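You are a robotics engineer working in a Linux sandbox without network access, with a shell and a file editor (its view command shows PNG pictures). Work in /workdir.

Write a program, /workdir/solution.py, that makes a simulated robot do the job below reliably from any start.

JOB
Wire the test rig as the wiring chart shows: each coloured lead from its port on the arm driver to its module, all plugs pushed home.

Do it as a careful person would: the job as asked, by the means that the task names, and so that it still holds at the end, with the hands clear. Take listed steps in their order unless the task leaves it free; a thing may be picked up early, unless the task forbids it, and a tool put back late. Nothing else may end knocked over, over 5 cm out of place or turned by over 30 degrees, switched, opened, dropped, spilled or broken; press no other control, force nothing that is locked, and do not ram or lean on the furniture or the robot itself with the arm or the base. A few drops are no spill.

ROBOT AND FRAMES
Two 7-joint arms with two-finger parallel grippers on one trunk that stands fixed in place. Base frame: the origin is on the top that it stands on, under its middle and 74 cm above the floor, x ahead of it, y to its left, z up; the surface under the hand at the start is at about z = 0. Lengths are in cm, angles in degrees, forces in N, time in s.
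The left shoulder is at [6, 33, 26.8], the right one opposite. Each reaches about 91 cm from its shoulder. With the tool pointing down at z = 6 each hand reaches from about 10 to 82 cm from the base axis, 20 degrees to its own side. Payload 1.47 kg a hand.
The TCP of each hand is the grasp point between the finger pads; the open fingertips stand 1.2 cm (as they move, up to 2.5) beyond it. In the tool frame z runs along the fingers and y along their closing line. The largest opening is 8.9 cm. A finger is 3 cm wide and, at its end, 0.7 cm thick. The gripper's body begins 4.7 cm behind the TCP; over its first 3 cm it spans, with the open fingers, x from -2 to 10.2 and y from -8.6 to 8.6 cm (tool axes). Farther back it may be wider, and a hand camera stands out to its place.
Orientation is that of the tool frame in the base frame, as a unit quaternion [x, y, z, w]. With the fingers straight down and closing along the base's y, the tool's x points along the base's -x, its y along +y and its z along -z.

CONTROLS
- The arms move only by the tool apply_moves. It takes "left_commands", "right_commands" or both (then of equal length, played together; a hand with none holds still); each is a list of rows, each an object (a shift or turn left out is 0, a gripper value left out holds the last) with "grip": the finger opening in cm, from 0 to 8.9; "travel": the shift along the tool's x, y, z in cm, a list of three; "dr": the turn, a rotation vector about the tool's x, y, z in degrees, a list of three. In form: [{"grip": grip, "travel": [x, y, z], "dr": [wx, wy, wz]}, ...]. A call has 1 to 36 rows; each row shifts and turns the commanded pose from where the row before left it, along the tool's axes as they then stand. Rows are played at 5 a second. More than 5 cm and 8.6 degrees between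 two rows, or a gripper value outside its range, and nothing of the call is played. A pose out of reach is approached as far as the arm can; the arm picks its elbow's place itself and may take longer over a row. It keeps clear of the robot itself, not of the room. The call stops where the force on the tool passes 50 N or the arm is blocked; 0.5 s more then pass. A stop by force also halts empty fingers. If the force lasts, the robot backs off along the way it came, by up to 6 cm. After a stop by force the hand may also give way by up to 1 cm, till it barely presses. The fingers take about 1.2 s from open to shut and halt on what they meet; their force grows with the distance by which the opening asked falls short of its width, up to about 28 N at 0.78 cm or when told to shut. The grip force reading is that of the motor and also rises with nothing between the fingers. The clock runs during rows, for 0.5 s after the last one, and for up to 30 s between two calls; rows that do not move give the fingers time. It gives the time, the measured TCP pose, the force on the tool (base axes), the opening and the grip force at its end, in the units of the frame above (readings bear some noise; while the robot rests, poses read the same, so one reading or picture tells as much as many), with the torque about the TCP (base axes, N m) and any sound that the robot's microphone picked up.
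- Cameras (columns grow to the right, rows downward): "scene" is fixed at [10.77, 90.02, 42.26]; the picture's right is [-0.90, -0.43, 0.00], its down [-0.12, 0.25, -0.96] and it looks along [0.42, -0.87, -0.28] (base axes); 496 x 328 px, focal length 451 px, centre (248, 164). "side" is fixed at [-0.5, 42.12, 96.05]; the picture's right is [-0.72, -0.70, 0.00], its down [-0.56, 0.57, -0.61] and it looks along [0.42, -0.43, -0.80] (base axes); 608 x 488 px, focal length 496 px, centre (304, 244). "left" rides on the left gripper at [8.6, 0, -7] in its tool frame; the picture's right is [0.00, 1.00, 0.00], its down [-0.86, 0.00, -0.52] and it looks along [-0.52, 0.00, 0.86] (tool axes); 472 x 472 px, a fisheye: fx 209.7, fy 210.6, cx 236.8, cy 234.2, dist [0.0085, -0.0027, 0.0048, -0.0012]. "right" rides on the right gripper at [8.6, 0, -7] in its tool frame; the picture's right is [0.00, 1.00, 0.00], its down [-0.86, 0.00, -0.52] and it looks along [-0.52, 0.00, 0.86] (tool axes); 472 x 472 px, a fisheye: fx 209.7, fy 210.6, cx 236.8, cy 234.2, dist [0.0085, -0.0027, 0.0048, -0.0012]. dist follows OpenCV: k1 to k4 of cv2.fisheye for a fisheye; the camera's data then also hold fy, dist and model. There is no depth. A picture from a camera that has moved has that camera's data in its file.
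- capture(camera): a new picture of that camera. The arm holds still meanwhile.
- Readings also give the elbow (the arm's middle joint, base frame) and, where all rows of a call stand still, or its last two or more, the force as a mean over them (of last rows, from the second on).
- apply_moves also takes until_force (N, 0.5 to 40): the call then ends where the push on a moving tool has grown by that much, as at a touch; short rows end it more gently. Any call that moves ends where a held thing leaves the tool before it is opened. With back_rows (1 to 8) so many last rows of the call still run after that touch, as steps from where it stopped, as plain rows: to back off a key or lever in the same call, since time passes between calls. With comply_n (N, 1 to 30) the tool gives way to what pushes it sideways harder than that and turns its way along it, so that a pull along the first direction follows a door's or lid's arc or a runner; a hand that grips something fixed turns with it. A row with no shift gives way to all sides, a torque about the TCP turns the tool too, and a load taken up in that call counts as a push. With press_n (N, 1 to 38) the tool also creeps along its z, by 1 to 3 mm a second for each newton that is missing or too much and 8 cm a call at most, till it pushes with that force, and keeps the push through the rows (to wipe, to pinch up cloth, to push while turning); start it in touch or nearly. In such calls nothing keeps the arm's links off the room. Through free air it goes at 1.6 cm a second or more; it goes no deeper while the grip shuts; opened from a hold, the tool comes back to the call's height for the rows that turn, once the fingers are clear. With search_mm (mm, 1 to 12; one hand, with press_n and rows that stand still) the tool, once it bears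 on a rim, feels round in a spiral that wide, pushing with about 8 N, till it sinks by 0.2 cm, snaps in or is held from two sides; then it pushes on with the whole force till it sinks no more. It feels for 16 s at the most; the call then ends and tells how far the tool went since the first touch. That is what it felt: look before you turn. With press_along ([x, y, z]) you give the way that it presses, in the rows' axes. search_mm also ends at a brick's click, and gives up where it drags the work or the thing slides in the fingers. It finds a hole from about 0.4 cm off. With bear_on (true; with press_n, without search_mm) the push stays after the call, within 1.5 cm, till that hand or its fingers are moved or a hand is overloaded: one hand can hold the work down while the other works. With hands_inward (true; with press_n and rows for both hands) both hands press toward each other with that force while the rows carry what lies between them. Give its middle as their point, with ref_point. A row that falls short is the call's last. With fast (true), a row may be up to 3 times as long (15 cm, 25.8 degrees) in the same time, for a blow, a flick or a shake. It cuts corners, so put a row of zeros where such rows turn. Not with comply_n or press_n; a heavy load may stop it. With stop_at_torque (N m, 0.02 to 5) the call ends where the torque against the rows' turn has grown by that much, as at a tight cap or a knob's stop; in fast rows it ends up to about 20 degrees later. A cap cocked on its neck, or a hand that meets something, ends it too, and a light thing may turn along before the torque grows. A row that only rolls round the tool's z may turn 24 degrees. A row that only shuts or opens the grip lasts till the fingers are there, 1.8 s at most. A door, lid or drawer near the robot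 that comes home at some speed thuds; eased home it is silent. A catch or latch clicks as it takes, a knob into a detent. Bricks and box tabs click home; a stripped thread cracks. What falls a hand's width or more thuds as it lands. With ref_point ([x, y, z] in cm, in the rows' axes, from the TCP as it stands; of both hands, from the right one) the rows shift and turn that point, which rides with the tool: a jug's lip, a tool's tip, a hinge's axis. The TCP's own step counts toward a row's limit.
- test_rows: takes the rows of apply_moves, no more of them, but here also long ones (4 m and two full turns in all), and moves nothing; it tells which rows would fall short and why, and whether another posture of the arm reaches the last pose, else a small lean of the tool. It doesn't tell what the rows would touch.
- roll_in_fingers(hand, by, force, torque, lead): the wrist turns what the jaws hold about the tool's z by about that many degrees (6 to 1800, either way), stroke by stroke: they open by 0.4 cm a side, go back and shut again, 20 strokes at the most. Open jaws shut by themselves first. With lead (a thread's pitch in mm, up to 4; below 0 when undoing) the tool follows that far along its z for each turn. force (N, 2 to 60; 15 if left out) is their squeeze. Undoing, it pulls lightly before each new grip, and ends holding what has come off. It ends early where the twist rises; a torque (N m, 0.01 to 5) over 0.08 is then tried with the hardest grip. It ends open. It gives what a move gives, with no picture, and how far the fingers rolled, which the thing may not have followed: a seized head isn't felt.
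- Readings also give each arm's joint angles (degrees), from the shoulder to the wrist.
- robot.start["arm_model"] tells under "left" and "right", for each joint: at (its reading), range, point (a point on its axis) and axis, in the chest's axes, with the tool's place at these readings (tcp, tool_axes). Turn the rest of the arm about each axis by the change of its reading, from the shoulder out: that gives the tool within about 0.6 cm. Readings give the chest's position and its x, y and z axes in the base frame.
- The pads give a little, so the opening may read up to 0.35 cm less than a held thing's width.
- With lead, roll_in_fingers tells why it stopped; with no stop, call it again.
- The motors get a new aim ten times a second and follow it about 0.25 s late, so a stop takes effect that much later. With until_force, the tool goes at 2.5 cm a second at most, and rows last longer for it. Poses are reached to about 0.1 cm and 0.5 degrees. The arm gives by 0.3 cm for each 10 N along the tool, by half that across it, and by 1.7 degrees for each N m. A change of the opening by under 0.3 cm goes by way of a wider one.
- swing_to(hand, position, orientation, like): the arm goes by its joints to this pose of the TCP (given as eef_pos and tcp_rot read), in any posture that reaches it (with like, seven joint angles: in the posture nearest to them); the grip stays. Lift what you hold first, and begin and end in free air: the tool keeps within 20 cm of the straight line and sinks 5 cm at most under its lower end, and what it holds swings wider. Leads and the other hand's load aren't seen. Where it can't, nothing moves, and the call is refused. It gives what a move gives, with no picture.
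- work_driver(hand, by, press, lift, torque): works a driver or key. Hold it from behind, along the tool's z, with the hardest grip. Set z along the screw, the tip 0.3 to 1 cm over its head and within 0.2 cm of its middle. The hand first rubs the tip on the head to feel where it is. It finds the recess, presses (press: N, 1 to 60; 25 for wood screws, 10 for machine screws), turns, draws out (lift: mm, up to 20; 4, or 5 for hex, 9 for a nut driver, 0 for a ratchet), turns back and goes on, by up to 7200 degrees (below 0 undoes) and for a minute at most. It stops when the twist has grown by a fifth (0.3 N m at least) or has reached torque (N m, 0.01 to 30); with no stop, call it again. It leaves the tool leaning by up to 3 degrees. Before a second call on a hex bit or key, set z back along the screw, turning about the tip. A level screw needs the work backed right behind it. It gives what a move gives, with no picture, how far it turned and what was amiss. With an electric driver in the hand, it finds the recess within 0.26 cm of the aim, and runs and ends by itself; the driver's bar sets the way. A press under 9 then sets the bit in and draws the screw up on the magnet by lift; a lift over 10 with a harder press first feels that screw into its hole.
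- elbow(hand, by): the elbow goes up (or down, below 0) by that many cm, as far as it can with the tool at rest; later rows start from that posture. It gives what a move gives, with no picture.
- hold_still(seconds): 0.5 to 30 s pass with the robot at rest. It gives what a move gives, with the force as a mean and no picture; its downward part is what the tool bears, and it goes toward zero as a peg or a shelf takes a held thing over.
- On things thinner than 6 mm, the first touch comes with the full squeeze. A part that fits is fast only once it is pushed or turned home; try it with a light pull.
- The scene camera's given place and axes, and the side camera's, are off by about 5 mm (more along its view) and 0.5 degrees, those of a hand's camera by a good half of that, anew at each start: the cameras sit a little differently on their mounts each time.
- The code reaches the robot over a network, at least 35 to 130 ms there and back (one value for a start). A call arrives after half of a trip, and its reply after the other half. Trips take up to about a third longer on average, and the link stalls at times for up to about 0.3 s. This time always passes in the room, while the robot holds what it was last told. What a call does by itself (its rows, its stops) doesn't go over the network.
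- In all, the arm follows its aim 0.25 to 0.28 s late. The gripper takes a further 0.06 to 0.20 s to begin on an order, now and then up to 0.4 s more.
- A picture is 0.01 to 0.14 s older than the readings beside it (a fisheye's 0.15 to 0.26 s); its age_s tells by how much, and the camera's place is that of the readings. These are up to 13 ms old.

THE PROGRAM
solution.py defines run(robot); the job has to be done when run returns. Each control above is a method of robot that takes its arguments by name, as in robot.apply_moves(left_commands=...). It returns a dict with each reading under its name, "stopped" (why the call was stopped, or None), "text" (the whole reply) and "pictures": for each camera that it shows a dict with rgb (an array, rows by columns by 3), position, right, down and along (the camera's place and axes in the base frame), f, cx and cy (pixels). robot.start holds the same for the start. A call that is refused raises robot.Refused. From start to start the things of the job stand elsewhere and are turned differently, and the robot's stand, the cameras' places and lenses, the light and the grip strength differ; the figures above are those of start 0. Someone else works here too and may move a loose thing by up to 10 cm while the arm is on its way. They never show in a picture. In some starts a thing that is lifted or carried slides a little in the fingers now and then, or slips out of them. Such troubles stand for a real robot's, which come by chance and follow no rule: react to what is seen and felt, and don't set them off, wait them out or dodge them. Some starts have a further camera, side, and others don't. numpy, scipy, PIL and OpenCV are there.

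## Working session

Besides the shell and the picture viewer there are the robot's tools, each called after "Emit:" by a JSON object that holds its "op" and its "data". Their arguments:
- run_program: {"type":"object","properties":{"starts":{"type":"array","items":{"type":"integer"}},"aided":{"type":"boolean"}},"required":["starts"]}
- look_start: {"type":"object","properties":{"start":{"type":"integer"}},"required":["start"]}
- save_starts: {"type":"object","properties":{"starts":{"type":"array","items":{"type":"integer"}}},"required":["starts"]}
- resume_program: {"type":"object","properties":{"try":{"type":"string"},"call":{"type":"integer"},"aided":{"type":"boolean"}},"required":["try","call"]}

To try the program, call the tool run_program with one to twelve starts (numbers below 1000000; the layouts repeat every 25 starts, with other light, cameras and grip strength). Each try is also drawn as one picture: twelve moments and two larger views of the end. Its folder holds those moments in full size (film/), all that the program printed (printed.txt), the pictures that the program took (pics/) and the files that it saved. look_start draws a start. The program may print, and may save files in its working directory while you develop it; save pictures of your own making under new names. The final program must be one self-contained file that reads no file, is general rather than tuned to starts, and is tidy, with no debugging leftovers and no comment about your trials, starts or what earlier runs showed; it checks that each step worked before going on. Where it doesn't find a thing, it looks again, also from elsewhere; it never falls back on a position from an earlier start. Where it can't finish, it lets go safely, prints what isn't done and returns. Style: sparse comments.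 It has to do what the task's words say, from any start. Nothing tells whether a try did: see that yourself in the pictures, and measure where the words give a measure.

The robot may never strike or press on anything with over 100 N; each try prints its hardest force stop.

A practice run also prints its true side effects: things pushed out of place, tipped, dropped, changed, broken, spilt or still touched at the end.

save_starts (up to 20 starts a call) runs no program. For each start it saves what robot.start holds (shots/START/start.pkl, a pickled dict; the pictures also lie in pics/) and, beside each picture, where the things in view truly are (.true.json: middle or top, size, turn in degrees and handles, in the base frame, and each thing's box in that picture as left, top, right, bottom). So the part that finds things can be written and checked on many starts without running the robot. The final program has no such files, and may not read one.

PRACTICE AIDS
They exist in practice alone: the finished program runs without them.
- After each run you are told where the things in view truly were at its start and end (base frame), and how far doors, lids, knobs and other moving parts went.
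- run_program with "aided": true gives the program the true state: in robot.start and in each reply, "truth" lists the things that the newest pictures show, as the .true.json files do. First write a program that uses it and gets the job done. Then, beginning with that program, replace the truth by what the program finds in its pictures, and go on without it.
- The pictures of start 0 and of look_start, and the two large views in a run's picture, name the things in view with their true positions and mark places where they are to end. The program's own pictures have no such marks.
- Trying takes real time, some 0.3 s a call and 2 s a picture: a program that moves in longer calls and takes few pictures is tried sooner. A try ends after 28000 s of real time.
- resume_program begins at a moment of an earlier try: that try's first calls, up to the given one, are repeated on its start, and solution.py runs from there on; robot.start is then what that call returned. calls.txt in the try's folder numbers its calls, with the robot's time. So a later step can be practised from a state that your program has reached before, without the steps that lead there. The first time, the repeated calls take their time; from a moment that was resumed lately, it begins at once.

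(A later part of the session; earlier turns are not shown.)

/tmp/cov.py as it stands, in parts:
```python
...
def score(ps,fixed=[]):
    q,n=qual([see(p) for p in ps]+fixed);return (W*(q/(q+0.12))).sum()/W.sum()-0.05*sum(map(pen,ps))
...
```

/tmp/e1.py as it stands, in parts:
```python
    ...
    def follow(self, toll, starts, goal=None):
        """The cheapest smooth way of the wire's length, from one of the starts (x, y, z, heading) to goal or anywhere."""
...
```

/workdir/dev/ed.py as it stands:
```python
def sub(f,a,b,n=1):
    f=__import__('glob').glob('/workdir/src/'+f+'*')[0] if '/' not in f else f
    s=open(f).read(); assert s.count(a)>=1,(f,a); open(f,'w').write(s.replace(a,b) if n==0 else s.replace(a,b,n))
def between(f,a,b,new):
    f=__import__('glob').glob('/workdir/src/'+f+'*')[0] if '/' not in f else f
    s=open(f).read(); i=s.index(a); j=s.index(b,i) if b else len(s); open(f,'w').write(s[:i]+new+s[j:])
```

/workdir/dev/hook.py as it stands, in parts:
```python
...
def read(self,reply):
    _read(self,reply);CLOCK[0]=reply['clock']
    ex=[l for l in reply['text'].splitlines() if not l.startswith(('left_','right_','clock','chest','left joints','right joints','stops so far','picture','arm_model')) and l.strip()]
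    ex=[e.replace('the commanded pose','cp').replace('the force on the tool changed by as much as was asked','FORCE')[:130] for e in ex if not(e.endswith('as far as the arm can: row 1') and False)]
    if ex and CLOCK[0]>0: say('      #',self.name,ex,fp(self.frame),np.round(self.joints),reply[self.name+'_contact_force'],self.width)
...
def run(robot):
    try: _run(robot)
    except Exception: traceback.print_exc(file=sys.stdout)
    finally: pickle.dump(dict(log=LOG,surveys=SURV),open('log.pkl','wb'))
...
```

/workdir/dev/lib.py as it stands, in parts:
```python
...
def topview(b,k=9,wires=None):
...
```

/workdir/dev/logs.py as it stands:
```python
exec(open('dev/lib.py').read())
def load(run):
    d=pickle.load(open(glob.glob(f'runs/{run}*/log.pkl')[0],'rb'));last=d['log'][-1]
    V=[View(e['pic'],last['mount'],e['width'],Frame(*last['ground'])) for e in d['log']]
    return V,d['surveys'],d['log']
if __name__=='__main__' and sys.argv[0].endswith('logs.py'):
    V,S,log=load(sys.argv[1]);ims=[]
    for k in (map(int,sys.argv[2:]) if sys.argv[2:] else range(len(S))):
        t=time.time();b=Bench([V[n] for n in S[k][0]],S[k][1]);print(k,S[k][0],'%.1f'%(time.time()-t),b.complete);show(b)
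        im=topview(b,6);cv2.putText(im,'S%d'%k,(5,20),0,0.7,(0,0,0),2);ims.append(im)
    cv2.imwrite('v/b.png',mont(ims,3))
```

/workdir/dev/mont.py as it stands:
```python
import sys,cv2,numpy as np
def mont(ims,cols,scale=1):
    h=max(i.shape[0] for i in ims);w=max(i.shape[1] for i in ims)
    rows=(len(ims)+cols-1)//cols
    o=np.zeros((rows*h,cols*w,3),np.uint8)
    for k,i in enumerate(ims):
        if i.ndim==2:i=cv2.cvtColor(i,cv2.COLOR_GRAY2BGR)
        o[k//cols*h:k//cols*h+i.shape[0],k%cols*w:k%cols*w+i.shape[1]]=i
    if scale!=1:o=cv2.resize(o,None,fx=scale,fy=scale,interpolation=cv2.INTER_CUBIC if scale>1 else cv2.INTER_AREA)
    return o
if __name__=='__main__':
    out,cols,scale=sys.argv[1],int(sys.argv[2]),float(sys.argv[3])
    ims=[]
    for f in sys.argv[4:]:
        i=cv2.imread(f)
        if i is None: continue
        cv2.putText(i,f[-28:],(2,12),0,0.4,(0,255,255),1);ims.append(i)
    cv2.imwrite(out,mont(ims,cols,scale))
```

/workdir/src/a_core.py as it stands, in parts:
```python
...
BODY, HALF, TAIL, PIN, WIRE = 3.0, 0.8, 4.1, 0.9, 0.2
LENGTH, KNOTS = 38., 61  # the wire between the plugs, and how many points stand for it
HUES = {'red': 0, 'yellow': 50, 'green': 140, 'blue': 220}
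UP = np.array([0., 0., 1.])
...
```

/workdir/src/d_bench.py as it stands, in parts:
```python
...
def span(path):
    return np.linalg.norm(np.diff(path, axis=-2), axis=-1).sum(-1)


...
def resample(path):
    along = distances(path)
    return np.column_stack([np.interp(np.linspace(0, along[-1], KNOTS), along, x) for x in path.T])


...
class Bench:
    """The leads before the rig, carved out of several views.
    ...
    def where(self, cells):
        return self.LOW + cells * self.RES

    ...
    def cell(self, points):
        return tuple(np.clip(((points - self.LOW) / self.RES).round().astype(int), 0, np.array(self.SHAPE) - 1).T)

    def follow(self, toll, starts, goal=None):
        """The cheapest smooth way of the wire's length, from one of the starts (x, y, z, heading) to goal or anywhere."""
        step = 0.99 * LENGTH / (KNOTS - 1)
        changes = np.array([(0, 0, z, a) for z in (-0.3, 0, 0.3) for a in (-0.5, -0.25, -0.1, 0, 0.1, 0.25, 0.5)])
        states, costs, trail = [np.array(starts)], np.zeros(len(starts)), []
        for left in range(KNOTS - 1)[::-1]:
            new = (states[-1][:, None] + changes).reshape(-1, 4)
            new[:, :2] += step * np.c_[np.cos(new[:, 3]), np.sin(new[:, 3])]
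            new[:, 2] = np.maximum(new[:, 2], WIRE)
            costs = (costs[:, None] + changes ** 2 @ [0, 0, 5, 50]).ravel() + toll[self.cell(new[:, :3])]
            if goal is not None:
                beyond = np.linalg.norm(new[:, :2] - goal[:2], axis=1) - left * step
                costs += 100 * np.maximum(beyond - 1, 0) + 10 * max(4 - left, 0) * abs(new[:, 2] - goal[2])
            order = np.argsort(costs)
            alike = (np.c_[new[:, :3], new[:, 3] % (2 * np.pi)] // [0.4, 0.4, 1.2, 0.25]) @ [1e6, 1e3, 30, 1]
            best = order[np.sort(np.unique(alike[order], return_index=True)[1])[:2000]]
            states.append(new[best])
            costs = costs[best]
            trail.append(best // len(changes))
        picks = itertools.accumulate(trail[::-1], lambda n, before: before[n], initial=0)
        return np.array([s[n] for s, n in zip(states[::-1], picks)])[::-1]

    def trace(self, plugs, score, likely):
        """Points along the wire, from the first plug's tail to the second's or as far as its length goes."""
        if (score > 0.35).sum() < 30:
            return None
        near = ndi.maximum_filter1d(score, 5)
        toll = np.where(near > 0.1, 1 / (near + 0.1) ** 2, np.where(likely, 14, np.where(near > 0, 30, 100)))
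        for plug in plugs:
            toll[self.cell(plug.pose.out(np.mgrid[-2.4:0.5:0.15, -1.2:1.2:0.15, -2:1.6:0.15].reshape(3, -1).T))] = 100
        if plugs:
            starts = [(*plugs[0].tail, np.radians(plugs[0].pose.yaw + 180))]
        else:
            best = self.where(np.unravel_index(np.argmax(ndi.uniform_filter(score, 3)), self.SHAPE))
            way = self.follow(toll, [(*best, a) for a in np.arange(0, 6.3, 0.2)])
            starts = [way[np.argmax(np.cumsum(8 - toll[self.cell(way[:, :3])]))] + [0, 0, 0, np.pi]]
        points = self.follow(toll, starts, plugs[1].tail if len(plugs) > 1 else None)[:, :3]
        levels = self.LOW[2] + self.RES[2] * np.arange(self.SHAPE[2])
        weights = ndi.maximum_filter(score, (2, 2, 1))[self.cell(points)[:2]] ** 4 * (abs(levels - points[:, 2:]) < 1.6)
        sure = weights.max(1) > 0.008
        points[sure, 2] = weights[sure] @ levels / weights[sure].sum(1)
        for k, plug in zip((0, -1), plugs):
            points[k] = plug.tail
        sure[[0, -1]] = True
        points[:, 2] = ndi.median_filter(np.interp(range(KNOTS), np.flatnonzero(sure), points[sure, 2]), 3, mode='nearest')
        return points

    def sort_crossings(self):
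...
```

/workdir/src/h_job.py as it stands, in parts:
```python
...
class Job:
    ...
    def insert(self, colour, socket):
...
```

View /workdir/v/b.png

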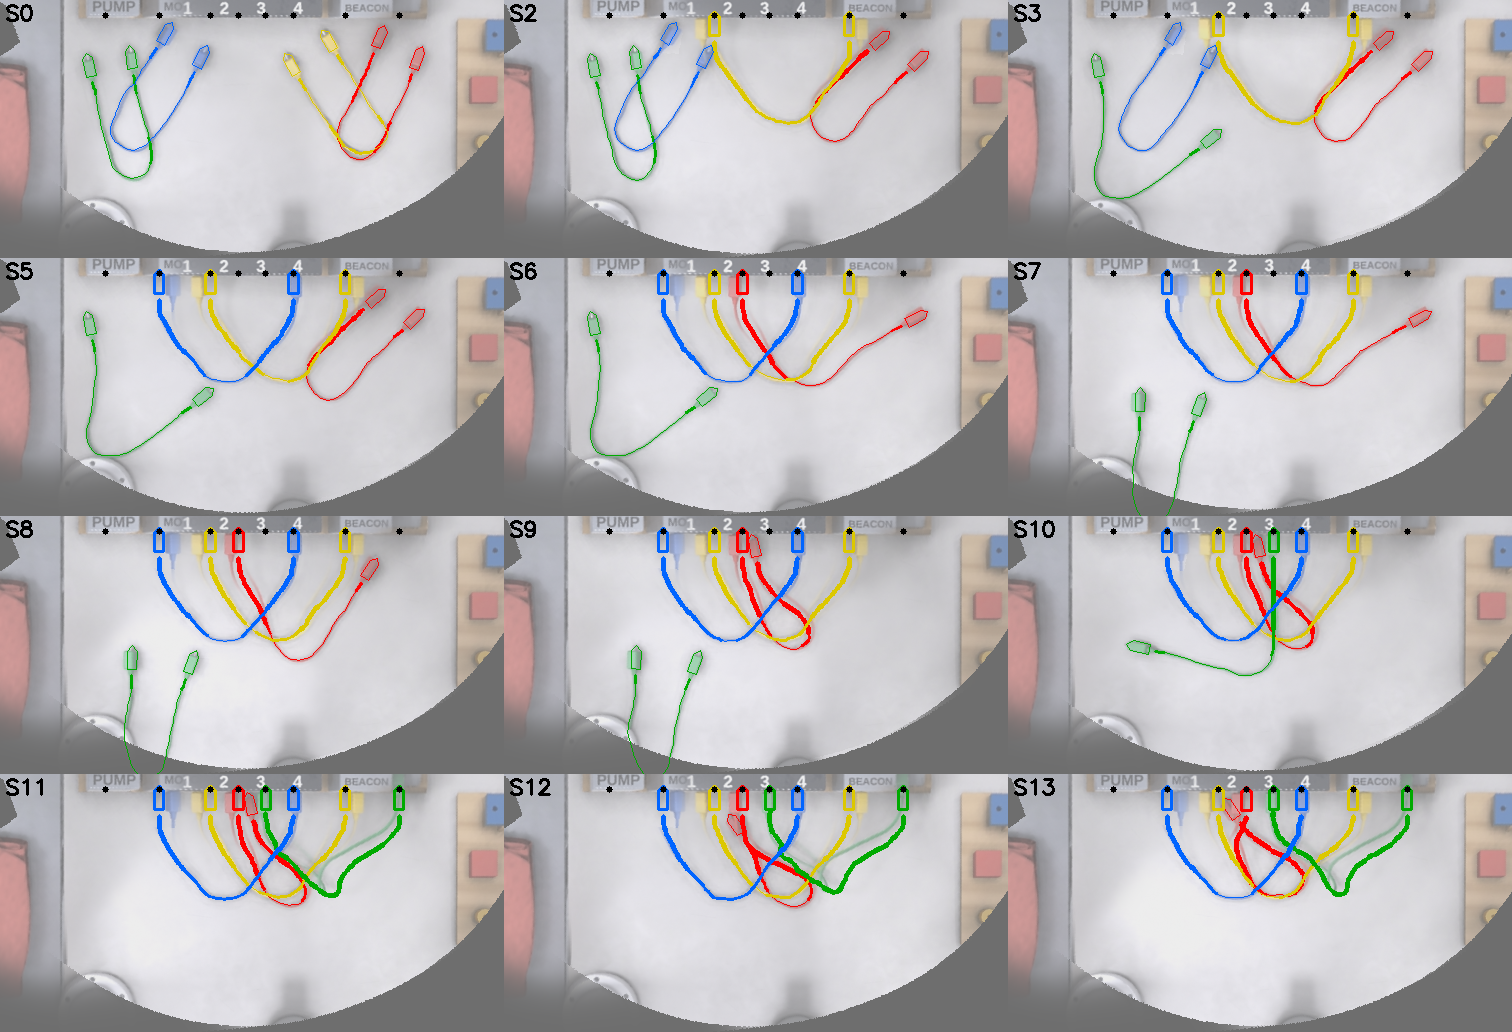

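```bash
cd /workdir && nproc && cat > /tmp/prof.py <<'E'
exec(open('dev/logs.py').read().split("if __name__")[0])
import cProfile,pstats
V,S,log=load('022_start312')
cProfile.run("b=Bench([V[n] for n in S[5][0]],S[5][1])",'/tmp/p');pstats.Stats('/tmp/p').sort_stats('tottime').print_stats(10)
E
python3 /tmp/prof.py | tail -18 | cut -c1-150
```

```text
2
         93481 function calls (93477 primitive calls) in 8.908 seconds

   Ordered by: internal time
   List reduced from 268 to 10 due to restriction <10>

   ncalls  tottime  percall  cumtime  percall filename:lineno(function)
        4    3.022    0.756    5.530    1.383 <string>:549(follow)
      480    1.115    0.002    1.115    0.002 {method 'argsort' of 'numpy.ndarray' objects}
     2380    0.584    0.000    0.584    0.000 {method 'reduce' of 'numpy.ufunc' objects}
     1009    0.580    0.001    0.866    0.001 <string>:109(pixel)
      252    0.421    0.002    0.676    0.003 <string>:546(cell)
      245    0.310    0.001    0.533    0.002 <string>:343(silhouette)
       12    0.178    0.015    0.178    0.015 {built-in method scipy.ndimage._nd_image.min_or_max_filter1d}
        9    0.175    0.019    0.175    0.019 <string>:497(where)
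```

```bash
cd /workdir && cat > /tmp/e2.py <<'E'
exec(open('dev/ed.py').read())
sub('d',"""            order = np.argsort(costs)
            alike = (np.c_[new[:, :3], new[:, 3] % (2 * np.pi)] // [0.4, 0.4, 1.2, 0.25]) @ [1e6, 1e3, 30, 1]
            best = order[np.sort(np.unique(alike[order], return_index=True)[1])[:2000]]
""","""            order = np.argsort(costs)[:6000]
            alike = np.floor(new[order] / [0.4, 0.4, 1.2, 0.25]) @ [1e7, 1e4, 400, 1]
            best = order[np.sort(np.unique(alike, return_index=True)[1])[:700]]
""")
sub('d',"ndi.maximum_filter(score, (2, 2, 1))[self.cell(points)[:2]] ** 4","np.max([score[self.cell(points + [x, y, 0])[:2]] for x in (-0.13, 0.13) for y in (-0.13, 0.13)], 0) ** 4")
sub('d',"""        weights = np.max([score[self.cell(points + [x, y, 0])[:2]] for x in (-0.13, 0.13) for y in (-0.13, 0.13)], 0) ** 4 * (abs(levels - points[:, 2:]) < 1.6)
""","""        columns = np.max([score[self.cell(points + [x, y, 0])[:2]] for x in (-0.13, 0.13) for y in (-0.13, 0.13)], 0)
        weights = columns ** 4 * (abs(levels - points[:, 2:]) < 1.6)
""")
E
python3 /tmp/e2.py; python3 /tmp/prof.py | tail -18 | head -8| cut -c1-150
cat > dev/t_trace.py <<'E'
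exec(open('dev/logs.py').read().split("if __name__")[0])
import os
# per-survey: share of the traced wire that is supported, and colour left unexplained
_tr=Bench.trace
def tr(self,plugs,score,likely):
    w=_tr(self,plugs,score,likely)
    top=score.max(2);pts=self.where(np.c_[np.argwhere(top>0.4),np.zeros((top>0.4).sum())])[:,:2]
    pts=pts[(abs(pts[:,1])<33)]
    known=np.array([*([] if w is None else w),*(b[:3] for p in plugs for b in p.balls),UP])[:,:2]
    left=(np.linalg.norm(pts[:,None]-known[None],axis=-1).min(1)>1.3).sum()
    self.__dict__.setdefault('left',[]).append(int(left))
    return w
Bench.trace=tr
for run in sys.argv[1:]:
    V,S,log=load(run)
    for k in range(0,min(len(S),26)):
        b=Bench([V[n] for n in S[k][0]],S[k][1])
        Ls=[0 if b.wires[c] is None else span(b.wires[c]) for c in HUES]
        if max(b.left)>8 or not b.complete or max(Ls)>41:
            print(run,k,b.complete,b.left,np.round(Ls,1),flush=True)
            im=topview(b,6);cv2.putText(im,'%s S%d'%(run[-3:],k),(5,240),0,0.7,(0,0,0),2);os.makedirs('v/tr',exist_ok=True);cv2.imwrite('v/tr/%s_%02d.png'%(run,k),im)
E
rm -rf v/tr; (python3 dev/t_trace.py 019_start318 019_start320 022_start343 > /tmp/t1.txt 2>&1 &); python3 dev/t_trace.py 021_start305 021_start310 022_start308 022_start311 022_start313 > /tmp/t2.txt 2>&1; sleep 60; cat /tmp/t1.txt /tmp/t2.txt
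```

```text
         87897 function calls (87893 primitive calls) in 4.774 seconds

   Ordered by: internal time
   List reduced from 269 to 10 due to restriction <10>

   ncalls  tottime  percall  cumtime  percall filename:lineno(function)
     1009    0.743    0.001    1.005    0.001 <string>:109(pixel)
        4    0.643    0.161    1.207    0.302 <string>:549(follow)
019_start318 0 True [213, 89, 102, 163] [38.4 38.  38.3 38.3]
019_start318 1 True [170, 47, 102, 171] [38.3 38.5 38.2 38.5]
019_start318 2 True [196, 38, 0, 6] [38.1 38.5 38.  38.6]
019_start318 3 True [209, 47, 0, 8] [38.2 38.4 38.2 38.7]
019_start318 4 True [178, 49, 30, 4] [38.  38.5 38.3 38.7]
019_start318 5 True [96, 28, 10, 4] [38.1 38.4 38.2 38.8]
019_start318 6 True [17, 3, 10, 1] [38.3 38.6 38.2 39. ]
019_start318 7 True [17, 11, 24, 8] [38.3 38.5 39.7 38.7]
019_start318 8 True [23, 8, 54, 25] [38.3 38.5 38.5 39. ]
019_start318 9 True [19, 7, 69, 24] [38.3 38.4 38.4 38.7]
019_start318 10 True [22, 140, 44, 4] [38.3 39.1 38.6 38.8]
019_start318 11 True [15, 9, 56, 15] [38.3 38.6 38.5 38.9]
019_start318 12 True [20, 11, 77, 24] [38.4 38.4 38.6 38.7]
019_start318 13 True [18, 7, 49, 7] [38.5 38.6 38.7 38.8]
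019_start318 14 True [14, 6, 55, 26] [38.4 38.3 38.6 38.8]
019_start318 15 True [10, 9, 29, 9] [38.4 38.5 38.6 39. ]
019_start318 16 True [56, 22, 24, 37] [38.5 38.7 38.7 38.6]
019_start318 17 True [26, 39, 178, 2] [39.4 38.5 40.4 38.8]
019_start318 18 True [26, 42, 78, 8] [39.5 38.8 40.2 38.8]
019_start318 19 True [51, 55, 180, 27] [38.6 38.5 40.1 38.8]
019_start318 20 True [40, 62, 121, 25] [38.6 38.5 40.  39. ]
019_start318 21 True [68, 38, 87, 71] [38.3 38.6 38.6 38.7]
019_start318 22 True [80, 57, 59, 78] [38.3 38.7 38.4 38.8]
019_start318 23 True [20, 57, 27, 24] [38.7 38.5 38.6 38.6]
019_start318 24 True [20, 66, 33, 11] [39.  38.4 38.6 38.6]
019_start318 25 True [22, 51, 28, 14] [38.8 38.4 38.8 38.7]
019_start320 0 True [0, 16, 78, 95] [38.2 38.2 38.2 38.4]
019_start320 1 True [33, 17, 66, 90] [38.3 38.2 38.5 38.4]
019_start320 2 True [93, 12, 243, 108] [38.3 38.3 38.  38.2]
019_start320 3 True [85, 22, 221, 119] [38.2 38.4 38.  38.3]
019_start320 4 True [26, 35, 13, 1] [38.  38.3 38.  38.5]
019_start320 5 True [39, 47, 6, 16] [38.  38.3 38.3 38.6]
019_start320 6 True [31, 56, 3, 16] [38.2 38.4 38.3 38.6]
019_start320 7 True [32, 33, 28, 24] [38.1 38.5 38.1 38.7]
019_start320 8 True [28, 54, 32, 26] [37.2 38.3 38.2 38.7]
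019_start320 9 True [29, 49, 43, 17] [37.4 38.3 38.2 38.6]
019_start320 10 True [25, 52, 23, 5] [37.5 38.4 38.1 38.7]
019_start320 11 True [29, 120, 0, 38] [37.2 38.4 38.2 38.6]
019_start320 12 True [35, 122, 0, 36] [37.5 38.5 38.3 38.5]
019_start320 13 True [40, 80, 11, 24] [37.3 38.4 38.3 38.8]
019_start320 14 True [53, 101, 0, 27] [37.5 38.4 38.3 38.5]
019_start320 15 True [48, 97, 5, 28] [37.4 38.3 38.3 38.5]
019_start320 16 True [40, 76, 14, 82] [37.6 38.2 37.9 38.9]
019_start320 17 True [42, 73, 4, 121] [37.1 38.2 38.2 38.3]
019_start320 18 False [39, 75, 8, 95] [38.1 38.2 38.3 38.2]
019_start320 19 False [4, 10, 0, 73] [37.9 38.5 38.1 38.1]
019_start320 20 True [1, 17, 77, 117] [37.7 38.4 38.1 44.3]
019_start320 21 True [1, 15, 84, 121] [37.6 38.5 38.1 44.5]
019_start320 22 True [15, 55, 80, 122] [38.1 38.4 38.1 44.4]
019_start320 23 True [45, 80, 50, 53] [38.7 38.5 38.3 39.8]
019_start320 24 True [43, 62, 51, 125] [38.6 38.4 38.2 41.1]
019_start320 25 True [44, 91, 29, 136] [38.6 38.4 38.5 42.7]
022_start343 0 True [207, 94, 107, 177] [38.3 38.1 38.6 38.3]
022_start343 1 True [170, 49, 109, 173] [38.4 38.5 38.1 38.4]
022_start343 2 True [207, 49, 0, 6] [38.2 38.5 38.1 38.7]
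022_start343 3 True [176, 57, 12, 1] [38.  38.4 38.4 38.8]
022_start343 4 True [62, 11, 26, 1] [38.5 38.4 38.3 38.9]
022_start343 5 True [40, 23, 41, 61] [38.3 38.4 38.4 39. ]
022_start343 6 True [30, 17, 44, 51] [38.7 38.4 38.2 39.1]
022_start343 7 True [35, 22, 36, 25] [38.7 38.6 38.5 38.6]
022_start343 8 True [32, 24, 51, 43] [38.1 38.6 38.7 38.8]
022_start343 9 True [47, 26, 77, 27] [38.3 38.6 38.8 38.9]
022_start343 10 True [101, 73, 52, 18] [38.2 38.4 40.4 38.9]
022_start343 11 True [39, 66, 28, 59] [38.3 38.5 40.5 38.7]
022_start343 12 True [69, 60, 69, 81] [38.4 38.5 39.9 38.8]
022_start343 13 True [11, 68, 60, 55] [38.4 38.6 39.4 38.6]
022_start343 14 True [19, 73, 45, 60] [38.2 38.6 40.4 38.7]
022_start343 15 True [4, 81, 60, 52] [38.6 38.7 39.1 38.8]
021_start305 0 True [0, 29, 30, 64] [38.2 38.2 38.3 38.4]
021_start305 1 True [60, 40, 31, 56] [38.2 38.2 38.4 38.4]
021_start305 2 True [112, 38, 22, 51] [38.2 38.7 38.1 38.3]
021_start305 3 True [115, 49, 21, 45] [38.3 38.4 38.2 38.7]
021_start305 4 True [117, 48, 37, 87] [38.3 38.8 37.9 39.2]
021_start305 5 True [119, 50, 23, 42] [38.2 38.6 38.1 38.8]
021_start305 6 True [53, 41, 21, 14] [38.3 38.4 38.  38.9]
021_start305 7 True [24, 26, 25, 17] [38.5 38.5 38.1 38.9]
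021_start305 8 True [10, 10, 23, 16] [38.3 38.4 38.1 38.8]
021_start305 9 True [48, 26, 25, 24] [38.7 38.5 38.2 38.7]
021_start305 10 True [79, 19, 36, 38] [38.5 38.5 38.  38.9]
021_start305 11 True [41, 17, 30, 25] [38.8 38.5 38.1 38.8]
021_start305 12 True [8, 36, 31, 13] [38.7 38.6 39.7 38.9]
021_start305 13 True [24, 23, 103, 54] [38.8 38.3 39.9 39.2]
021_start305 14 True [55, 53, 123, 69] [38.7 38.6 39.6 39. ]
021_start305 15 True [7, 38, 37, 13] [39.1 39.3 39.6 39. ]
021_start305 16 True [10, 40, 40, 9] [38.7 38.6 40.7 39. ]
021_start310 0 True [79, 53, 217, 108] [37.2 38.1 38.1 38.4]
021_start310 1 True [69, 43, 226, 104] [37.4 38.4 38.1 38.3]
021_start310 2 True [65, 53, 139, 77] [37.6 38.4 38.2 38.4]
021_start310 3 True [74, 49, 163, 33] [37.5 38.2 38.  38.6]
021_start310 4 True [40, 76, 199, 45] [37.5 38.3 38.1 38.8]
021_start310 5 True [34, 7, 133, 30] [37.9 38.1 38.  38.8]
021_start310 6 True [43, 11, 154, 44] [37.5 38.2 38.2 38.8]
021_start310 7 True [52, 67, 178, 62] [38.4 38.2 38.  38.8]
021_start310 8 True [40, 16, 164, 59] [38.3 38.3 38.1 38.6]
021_start310 9 True [63, 37, 144, 58] [38.4 38.4 38.2 38.7]
021_start310 10 True [59, 43, 88, 26] [38.3 38.4 38.9 38.9]
021_start310 11 True [73, 64, 100, 32] [38.5 38.4 39.7 38.8]
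021_start310 12 True [4, 56, 47, 40] [38.6 38.5 39.1 38.8]
022_start308 0 True [85, 32, 160, 197] [38.2 38.1 38.2 38. ]
022_start308 1 True [87, 36, 166, 183] [38.3 38.4 38.4 38.3]
022_start308 2 False [196, 38, 106, 137] [37.8 39.5 38.2 38.4]
022_start308 4 True [84, 45, 44, 90] [38.4 38.4 38.6 37.5]
022_start308 5 True [70, 26, 71, 91] [38.3 38.5 38.3 37.6]
022_start308 6 True [50, 8, 38, 86] [38.4 38.4 38.2 38.3]
022_start308 7 True [57, 7, 18, 4] [38.3 38.6 38.5 38. ]
022_start308 8 True [18, 14, 31, 12] [38.5 38.6 38.4 38.1]
022_start308 9 True [29, 11, 33, 52] [40.  38.6 38.3 38.2]
022_start308 10 True [22, 16, 38, 45] [39.6 38.5 38.3 38.2]
022_start308 11 True [14, 45, 19, 58] [40.3 38.7 38.6 38.5]
022_start308 12 True [25, 48, 31, 34] [40.7 38.7 38.6 38.7]
022_start311 0 True [21, 17, 115, 79] [38.2 38.2 38.3 38.3]
022_start311 1 True [3, 10, 121, 79] [38.3 38.2 38.3 38.3]
022_start311 2 True [0, 53, 151, 91] [38.3 38.3 38.3 38.3]
022_start311 3 True [25, 57, 144, 73] [38.1 38.4 38.3 38.3]
022_start311 4 True [31, 36, 71, 67] [38.1 38.4 38.3 38.3]
022_start311 5 True [38, 4, 72, 77] [38.3 38.5 38.3 38.3]
022_start311 6 True [25, 24, 10, 9] [38.3 38.4 39.5 38.2]
022_start311 7 True [24, 31, 176, 4] [41.2 38.8 39.2 38.3]
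022_start311 8 True [14, 53, 87, 31] [40.2 38.6 39.1 38.6]
022_start311 9 True [4, 79, 36, 54] [39.5 38.6 39.6 38.8]
022_start311 10 True [148, 48, 45, 51] [39.5 38.6 39.8 38.8]
022_start313 0 True [19, 19, 0, 2] [38.1 38.  37.6 38.3]
022_start313 1 True [14, 19, 0, 1] [38.  38.3 37.7 38.1]
022_start313 2 True [19, 22, 0, 3] [38.2 38.2 37.8 38.3]
022_start313 3 True [21, 21, 7, 5] [38.1 38.3 37.7 38.3]
022_start313 4 True [28, 24, 2, 76] [38.1 38.3 37.7 39.1]
022_start313 5 True [5, 19, 0, 29] [38.1 38.3 38.1 38.8]
022_start313 6 True [6, 23, 23, 34] [38.1 38.5 37.4 38.8]
022_start313 7 True [51, 24, 33, 34] [38.5 38.6 37.6 38.7]
022_start313 8 True [69, 19, 31, 19] [40.3 38.6 37.6 38.7]
022_start313 9 True [20, 40, 20, 77] [40.6 38.7 38.4 38.9]
022_start313 10 True [24, 38, 36, 5] [40.5 38.2 39.3 39.1]
```

```bash
cd /workdir && cat > /tmp/m.py <<'E'
import sys,cv2;sys.path.insert(0,'dev')
from mont import mont
cv2.imwrite('v/b.png',mont([cv2.imread('v/tr/%s.png'%n) for n in sys.argv[1:]],3))
E
python3 /tmp/m.py 019_start318_00 019_start318_10 019_start318_17 019_start320_12 019_start320_18 019_start320_20 019_start320_25 021_start310_00 021_start310_07 022_start308_02 022_start311_07 022_start343_12
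```

```text
(no output)
```

View /workdir/v/b.png

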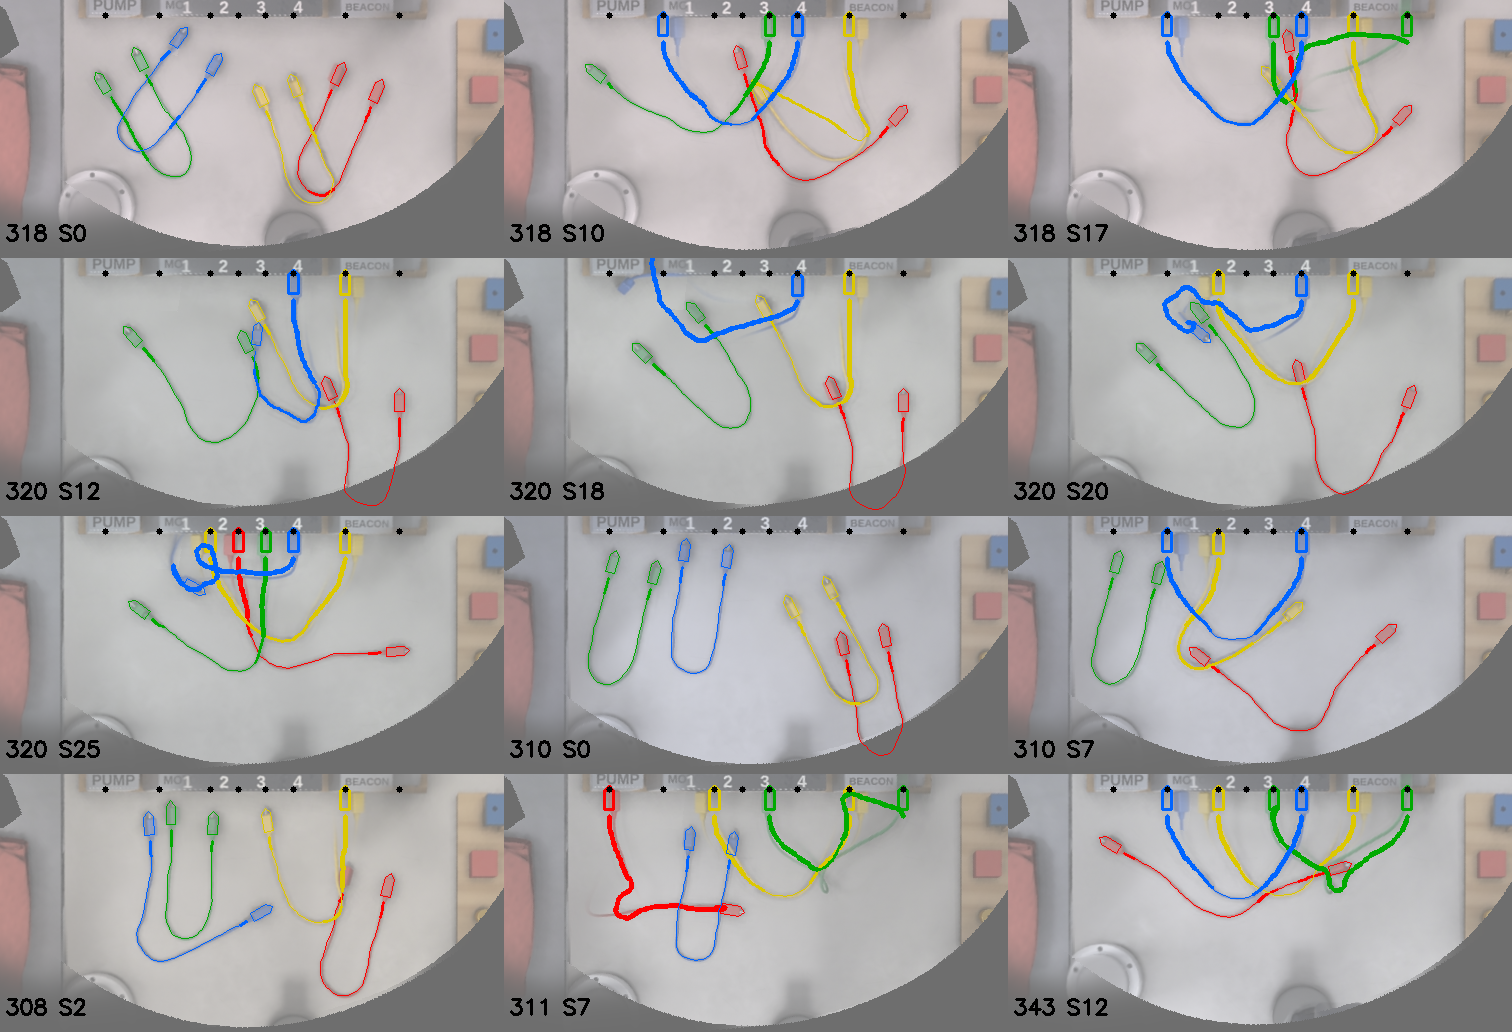

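```bash
cd /workdir && cat > /tmp/e3.py <<'E'
exec(open('dev/ed.py').read())
between('d',"    def follow(","        picks =",'''    def follow(self, toll, starts, goal=None):
        """The cheapest smooth way of the wire's length, from one of the starts (x, y, z, heading) to goal or anywhere."""
        step = 0.99 * LENGTH / (KNOTS - 1)
        ahead, rise, bend = np.array([*itertools.product([step], (-0.3, 0, 0.3), (-0.5, -0.25, -0.1, 0, 0.1, 0.25, 0.5)),
                                      *itertools.product([0], (-0.6, 0, 0.6), (-0.8, 0, 0.8))]).T
        effort = np.where(ahead > 0, 5 * rise ** 2 + 50 * bend ** 2, 8 + 10 * bend ** 2)
        states, costs, trail = [np.array(starts)], np.zeros(len(starts)), []
        for left in range(KNOTS - 1)[::-1]:
            x, y, z, heading = states[-1].T[..., None]
            heading = heading + bend
            new = np.dstack([x + ahead * np.cos(heading), y + ahead * np.sin(heading), np.maximum(z + rise, WIRE), heading]).reshape(-1, 4)
            costs = (costs[:, None] + effort).ravel() + toll[self.cell(new[:, :3])] + 0.3 * new[:, 2]
            if goal is not None:
                costs += 100 * np.maximum(np.linalg.norm(new[:, :3] - goal, axis=1) - left * step - 1, 0)
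            order = np.argsort(costs)[:8000]
            alike = np.floor(new[order] / [0.4, 0.4, 1.2, 0.25]) @ [1e7, 1e4, 400, 1]
            best = order[np.sort(np.unique(alike, return_index=True)[1])[:1000]]
            states.append(new[best])
            costs = costs[best]
            trail.append(best // len(effort))
''')
sub('d',"""3, mode='nearest')
        return points
""","""3, mode='nearest')
        return resample(points)
""")
E
python3 /tmp/e3.py; cat > dev/pick.py <<'E'
exec(open('dev/logs.py').read().split("if __name__")[0])
ims=[]
for a in sys.argv[1:]:
    run,k=a.rsplit('_',1);k=int(k);V,S,log=load(run);t=time.time();b=Bench([V[n] for n in S[k][0]],S[k][1])
    print(a,'%.1f'%(time.time()-t),[0 if b.wires[c] is None else round(span(b.wires[c]),1) for c in HUES])
    im=topview(b,6);cv2.putText(im,'%s S%d'%(run[-3:],k),(5,240),0,0.7,(0,0,0),2);ims.append(im)
cv2.imwrite('v/b.png',mont(ims,3))
E
python3 dev/pick.py 022_start312_00 019_start318_10 019_start318_17 019_start320_12 019_start320_18 019_start320_20 019_start320_25 021_start310_00 022_start312_13 022_start308_02 022_start311_07 022_start343_12 | sed 's/np.float64//g'
```

```text
022_start312_00 6.1 [(38.2), (34.6), (37.8), (38.0)]
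019_start318_10 6.2 [(38.3), (34.7), (38.4), (38.7)]
019_start318_17 5.5 [(38.3), (38.4), (38.3), (38.9)]
019_start320_12 5.1 [(26.9), (38.3), (38.0), (38.3)]
019_start320_18 11.8 [(31.9), (38.2), (38.3), (31.8)]
019_start320_20 5.6 [(35.2), (38.3), (38.2), (35.0)]
019_start320_25 5.2 [(38.6), (38.4), (38.5), (38.2)]
021_start310_00 5.5 [(30.9), (38.0), (38.1), (38.2)]
022_start312_13 11.1 [(38.8), (38.6), (38.4), (39.0)]
022_start308_02 10.1 [(37.0), (38.2), (38.2), (38.3)]
022_start311_07 10.9 [(38.4), (38.4), (38.2), (34.4)]
022_start343_12 4.6 [(38.3), (38.4), (38.1), (38.6)]
```

View /workdir/v/b.png

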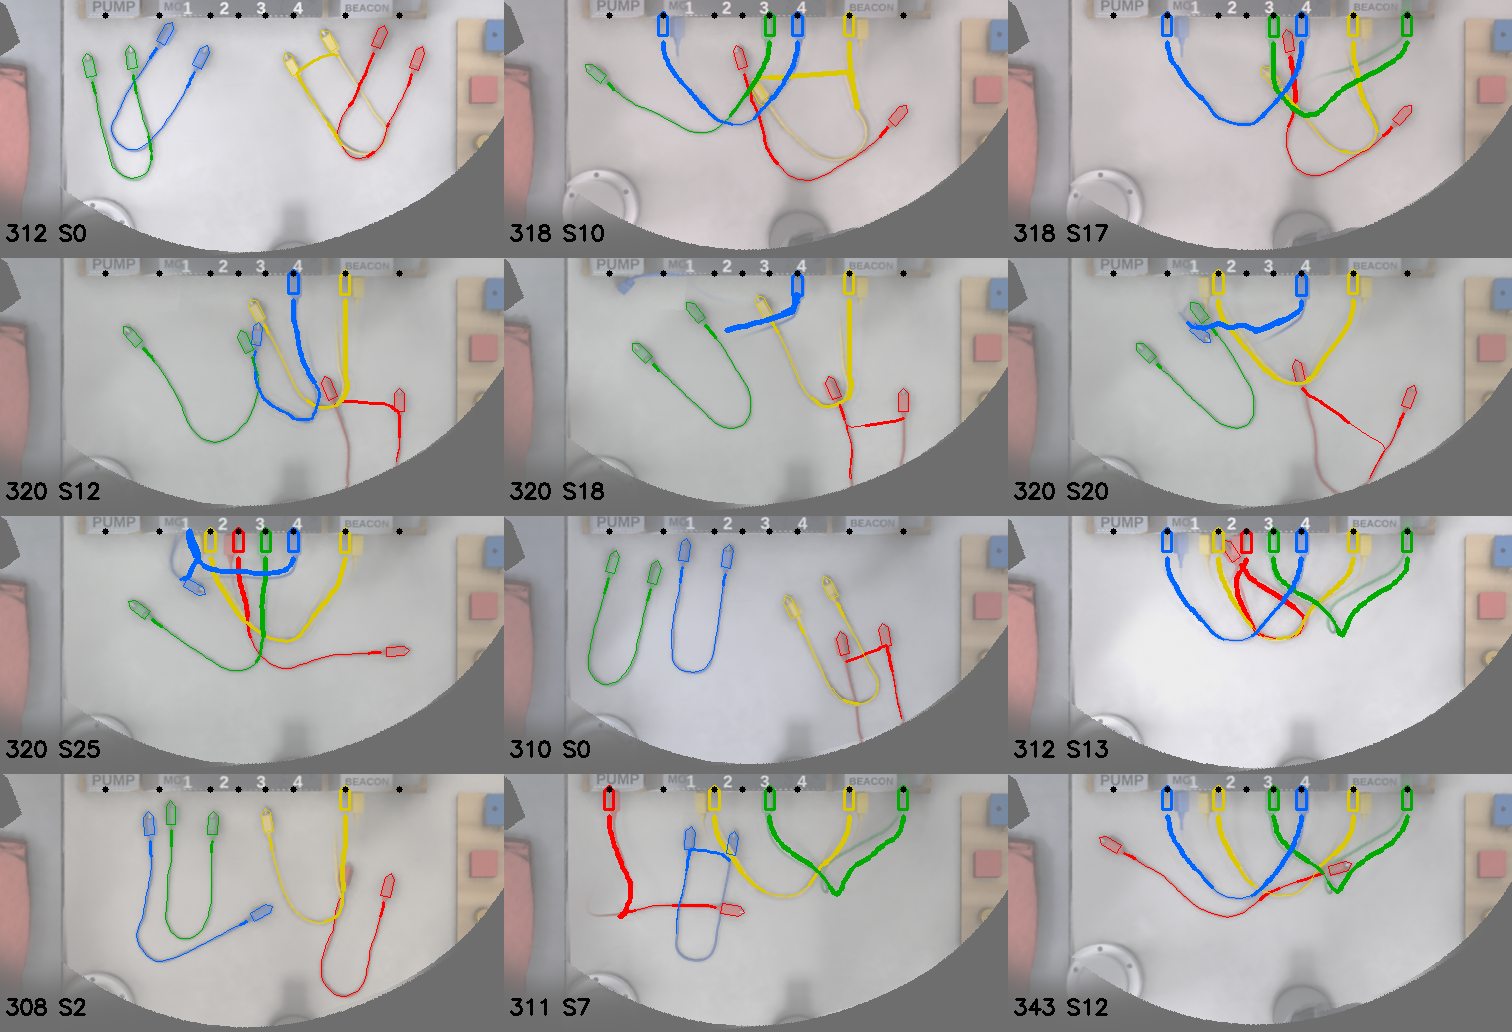

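```bash
cd /workdir && cat > /tmp/e4.py <<'E'
exec(open('dev/ed.py').read())
between('d',"        ahead, rise, bend =","        states, costs",'''        bends = (-0.9, -0.5, -0.25, -0.1, 0, 0.1, 0.25, 0.5, 0.9)
        ahead, rise, bend = np.array([*itertools.product([step], (-0.3, 0, 0.3), bends), (0, -0.6, 0), (0, 0, 0), (0, 0.6, 0)]).T
        effort = np.where(ahead > 0, 5 * rise ** 2 + 50 * bend ** 2, 13)
''')
E
python3 /tmp/e4.py; python3 dev/pick.py 022_start312_00 019_start318_10 019_start318_17 019_start320_12 019_start320_18 019_start320_20 019_start320_25 021_start310_00 022_start312_13 022_start308_02 022_start311_07 022_start343_12 | sed 's/np.float64//g'
```

```text
022_start312_00 4.9 [(38.2), (38.3), (37.8), (37.8)]
019_start318_10 5.7 [(38.3), (28.5), (38.4), (38.7)]
019_start318_17 4.9 [(39.6), (38.2), (38.3), (38.8)]
019_start320_12 4.5 [(30.7), (38.3), (38.2), (38.4)]
019_start320_18 13.0 [(35.7), (38.2), (38.2), (13.6)]
019_start320_20 5.6 [(37.4), (38.3), (38.1), (23.9)]
019_start320_25 5.8 [(38.6), (38.3), (38.4), (35.4)]
021_start310_00 5.9 [(35.6), (38.0), (38.0), (38.4)]
022_start312_13 13.1 [(38.8), (38.3), (38.3), (39.0)]
022_start308_02 11.9 [(37.8), (39.5), (38.2), (38.3)]
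022_start311_07 10.8 [(36.7), (38.5), (38.4), (38.0)]
022_start343_12 4.5 [(38.3), (38.4), (38.0), (38.7)]
```

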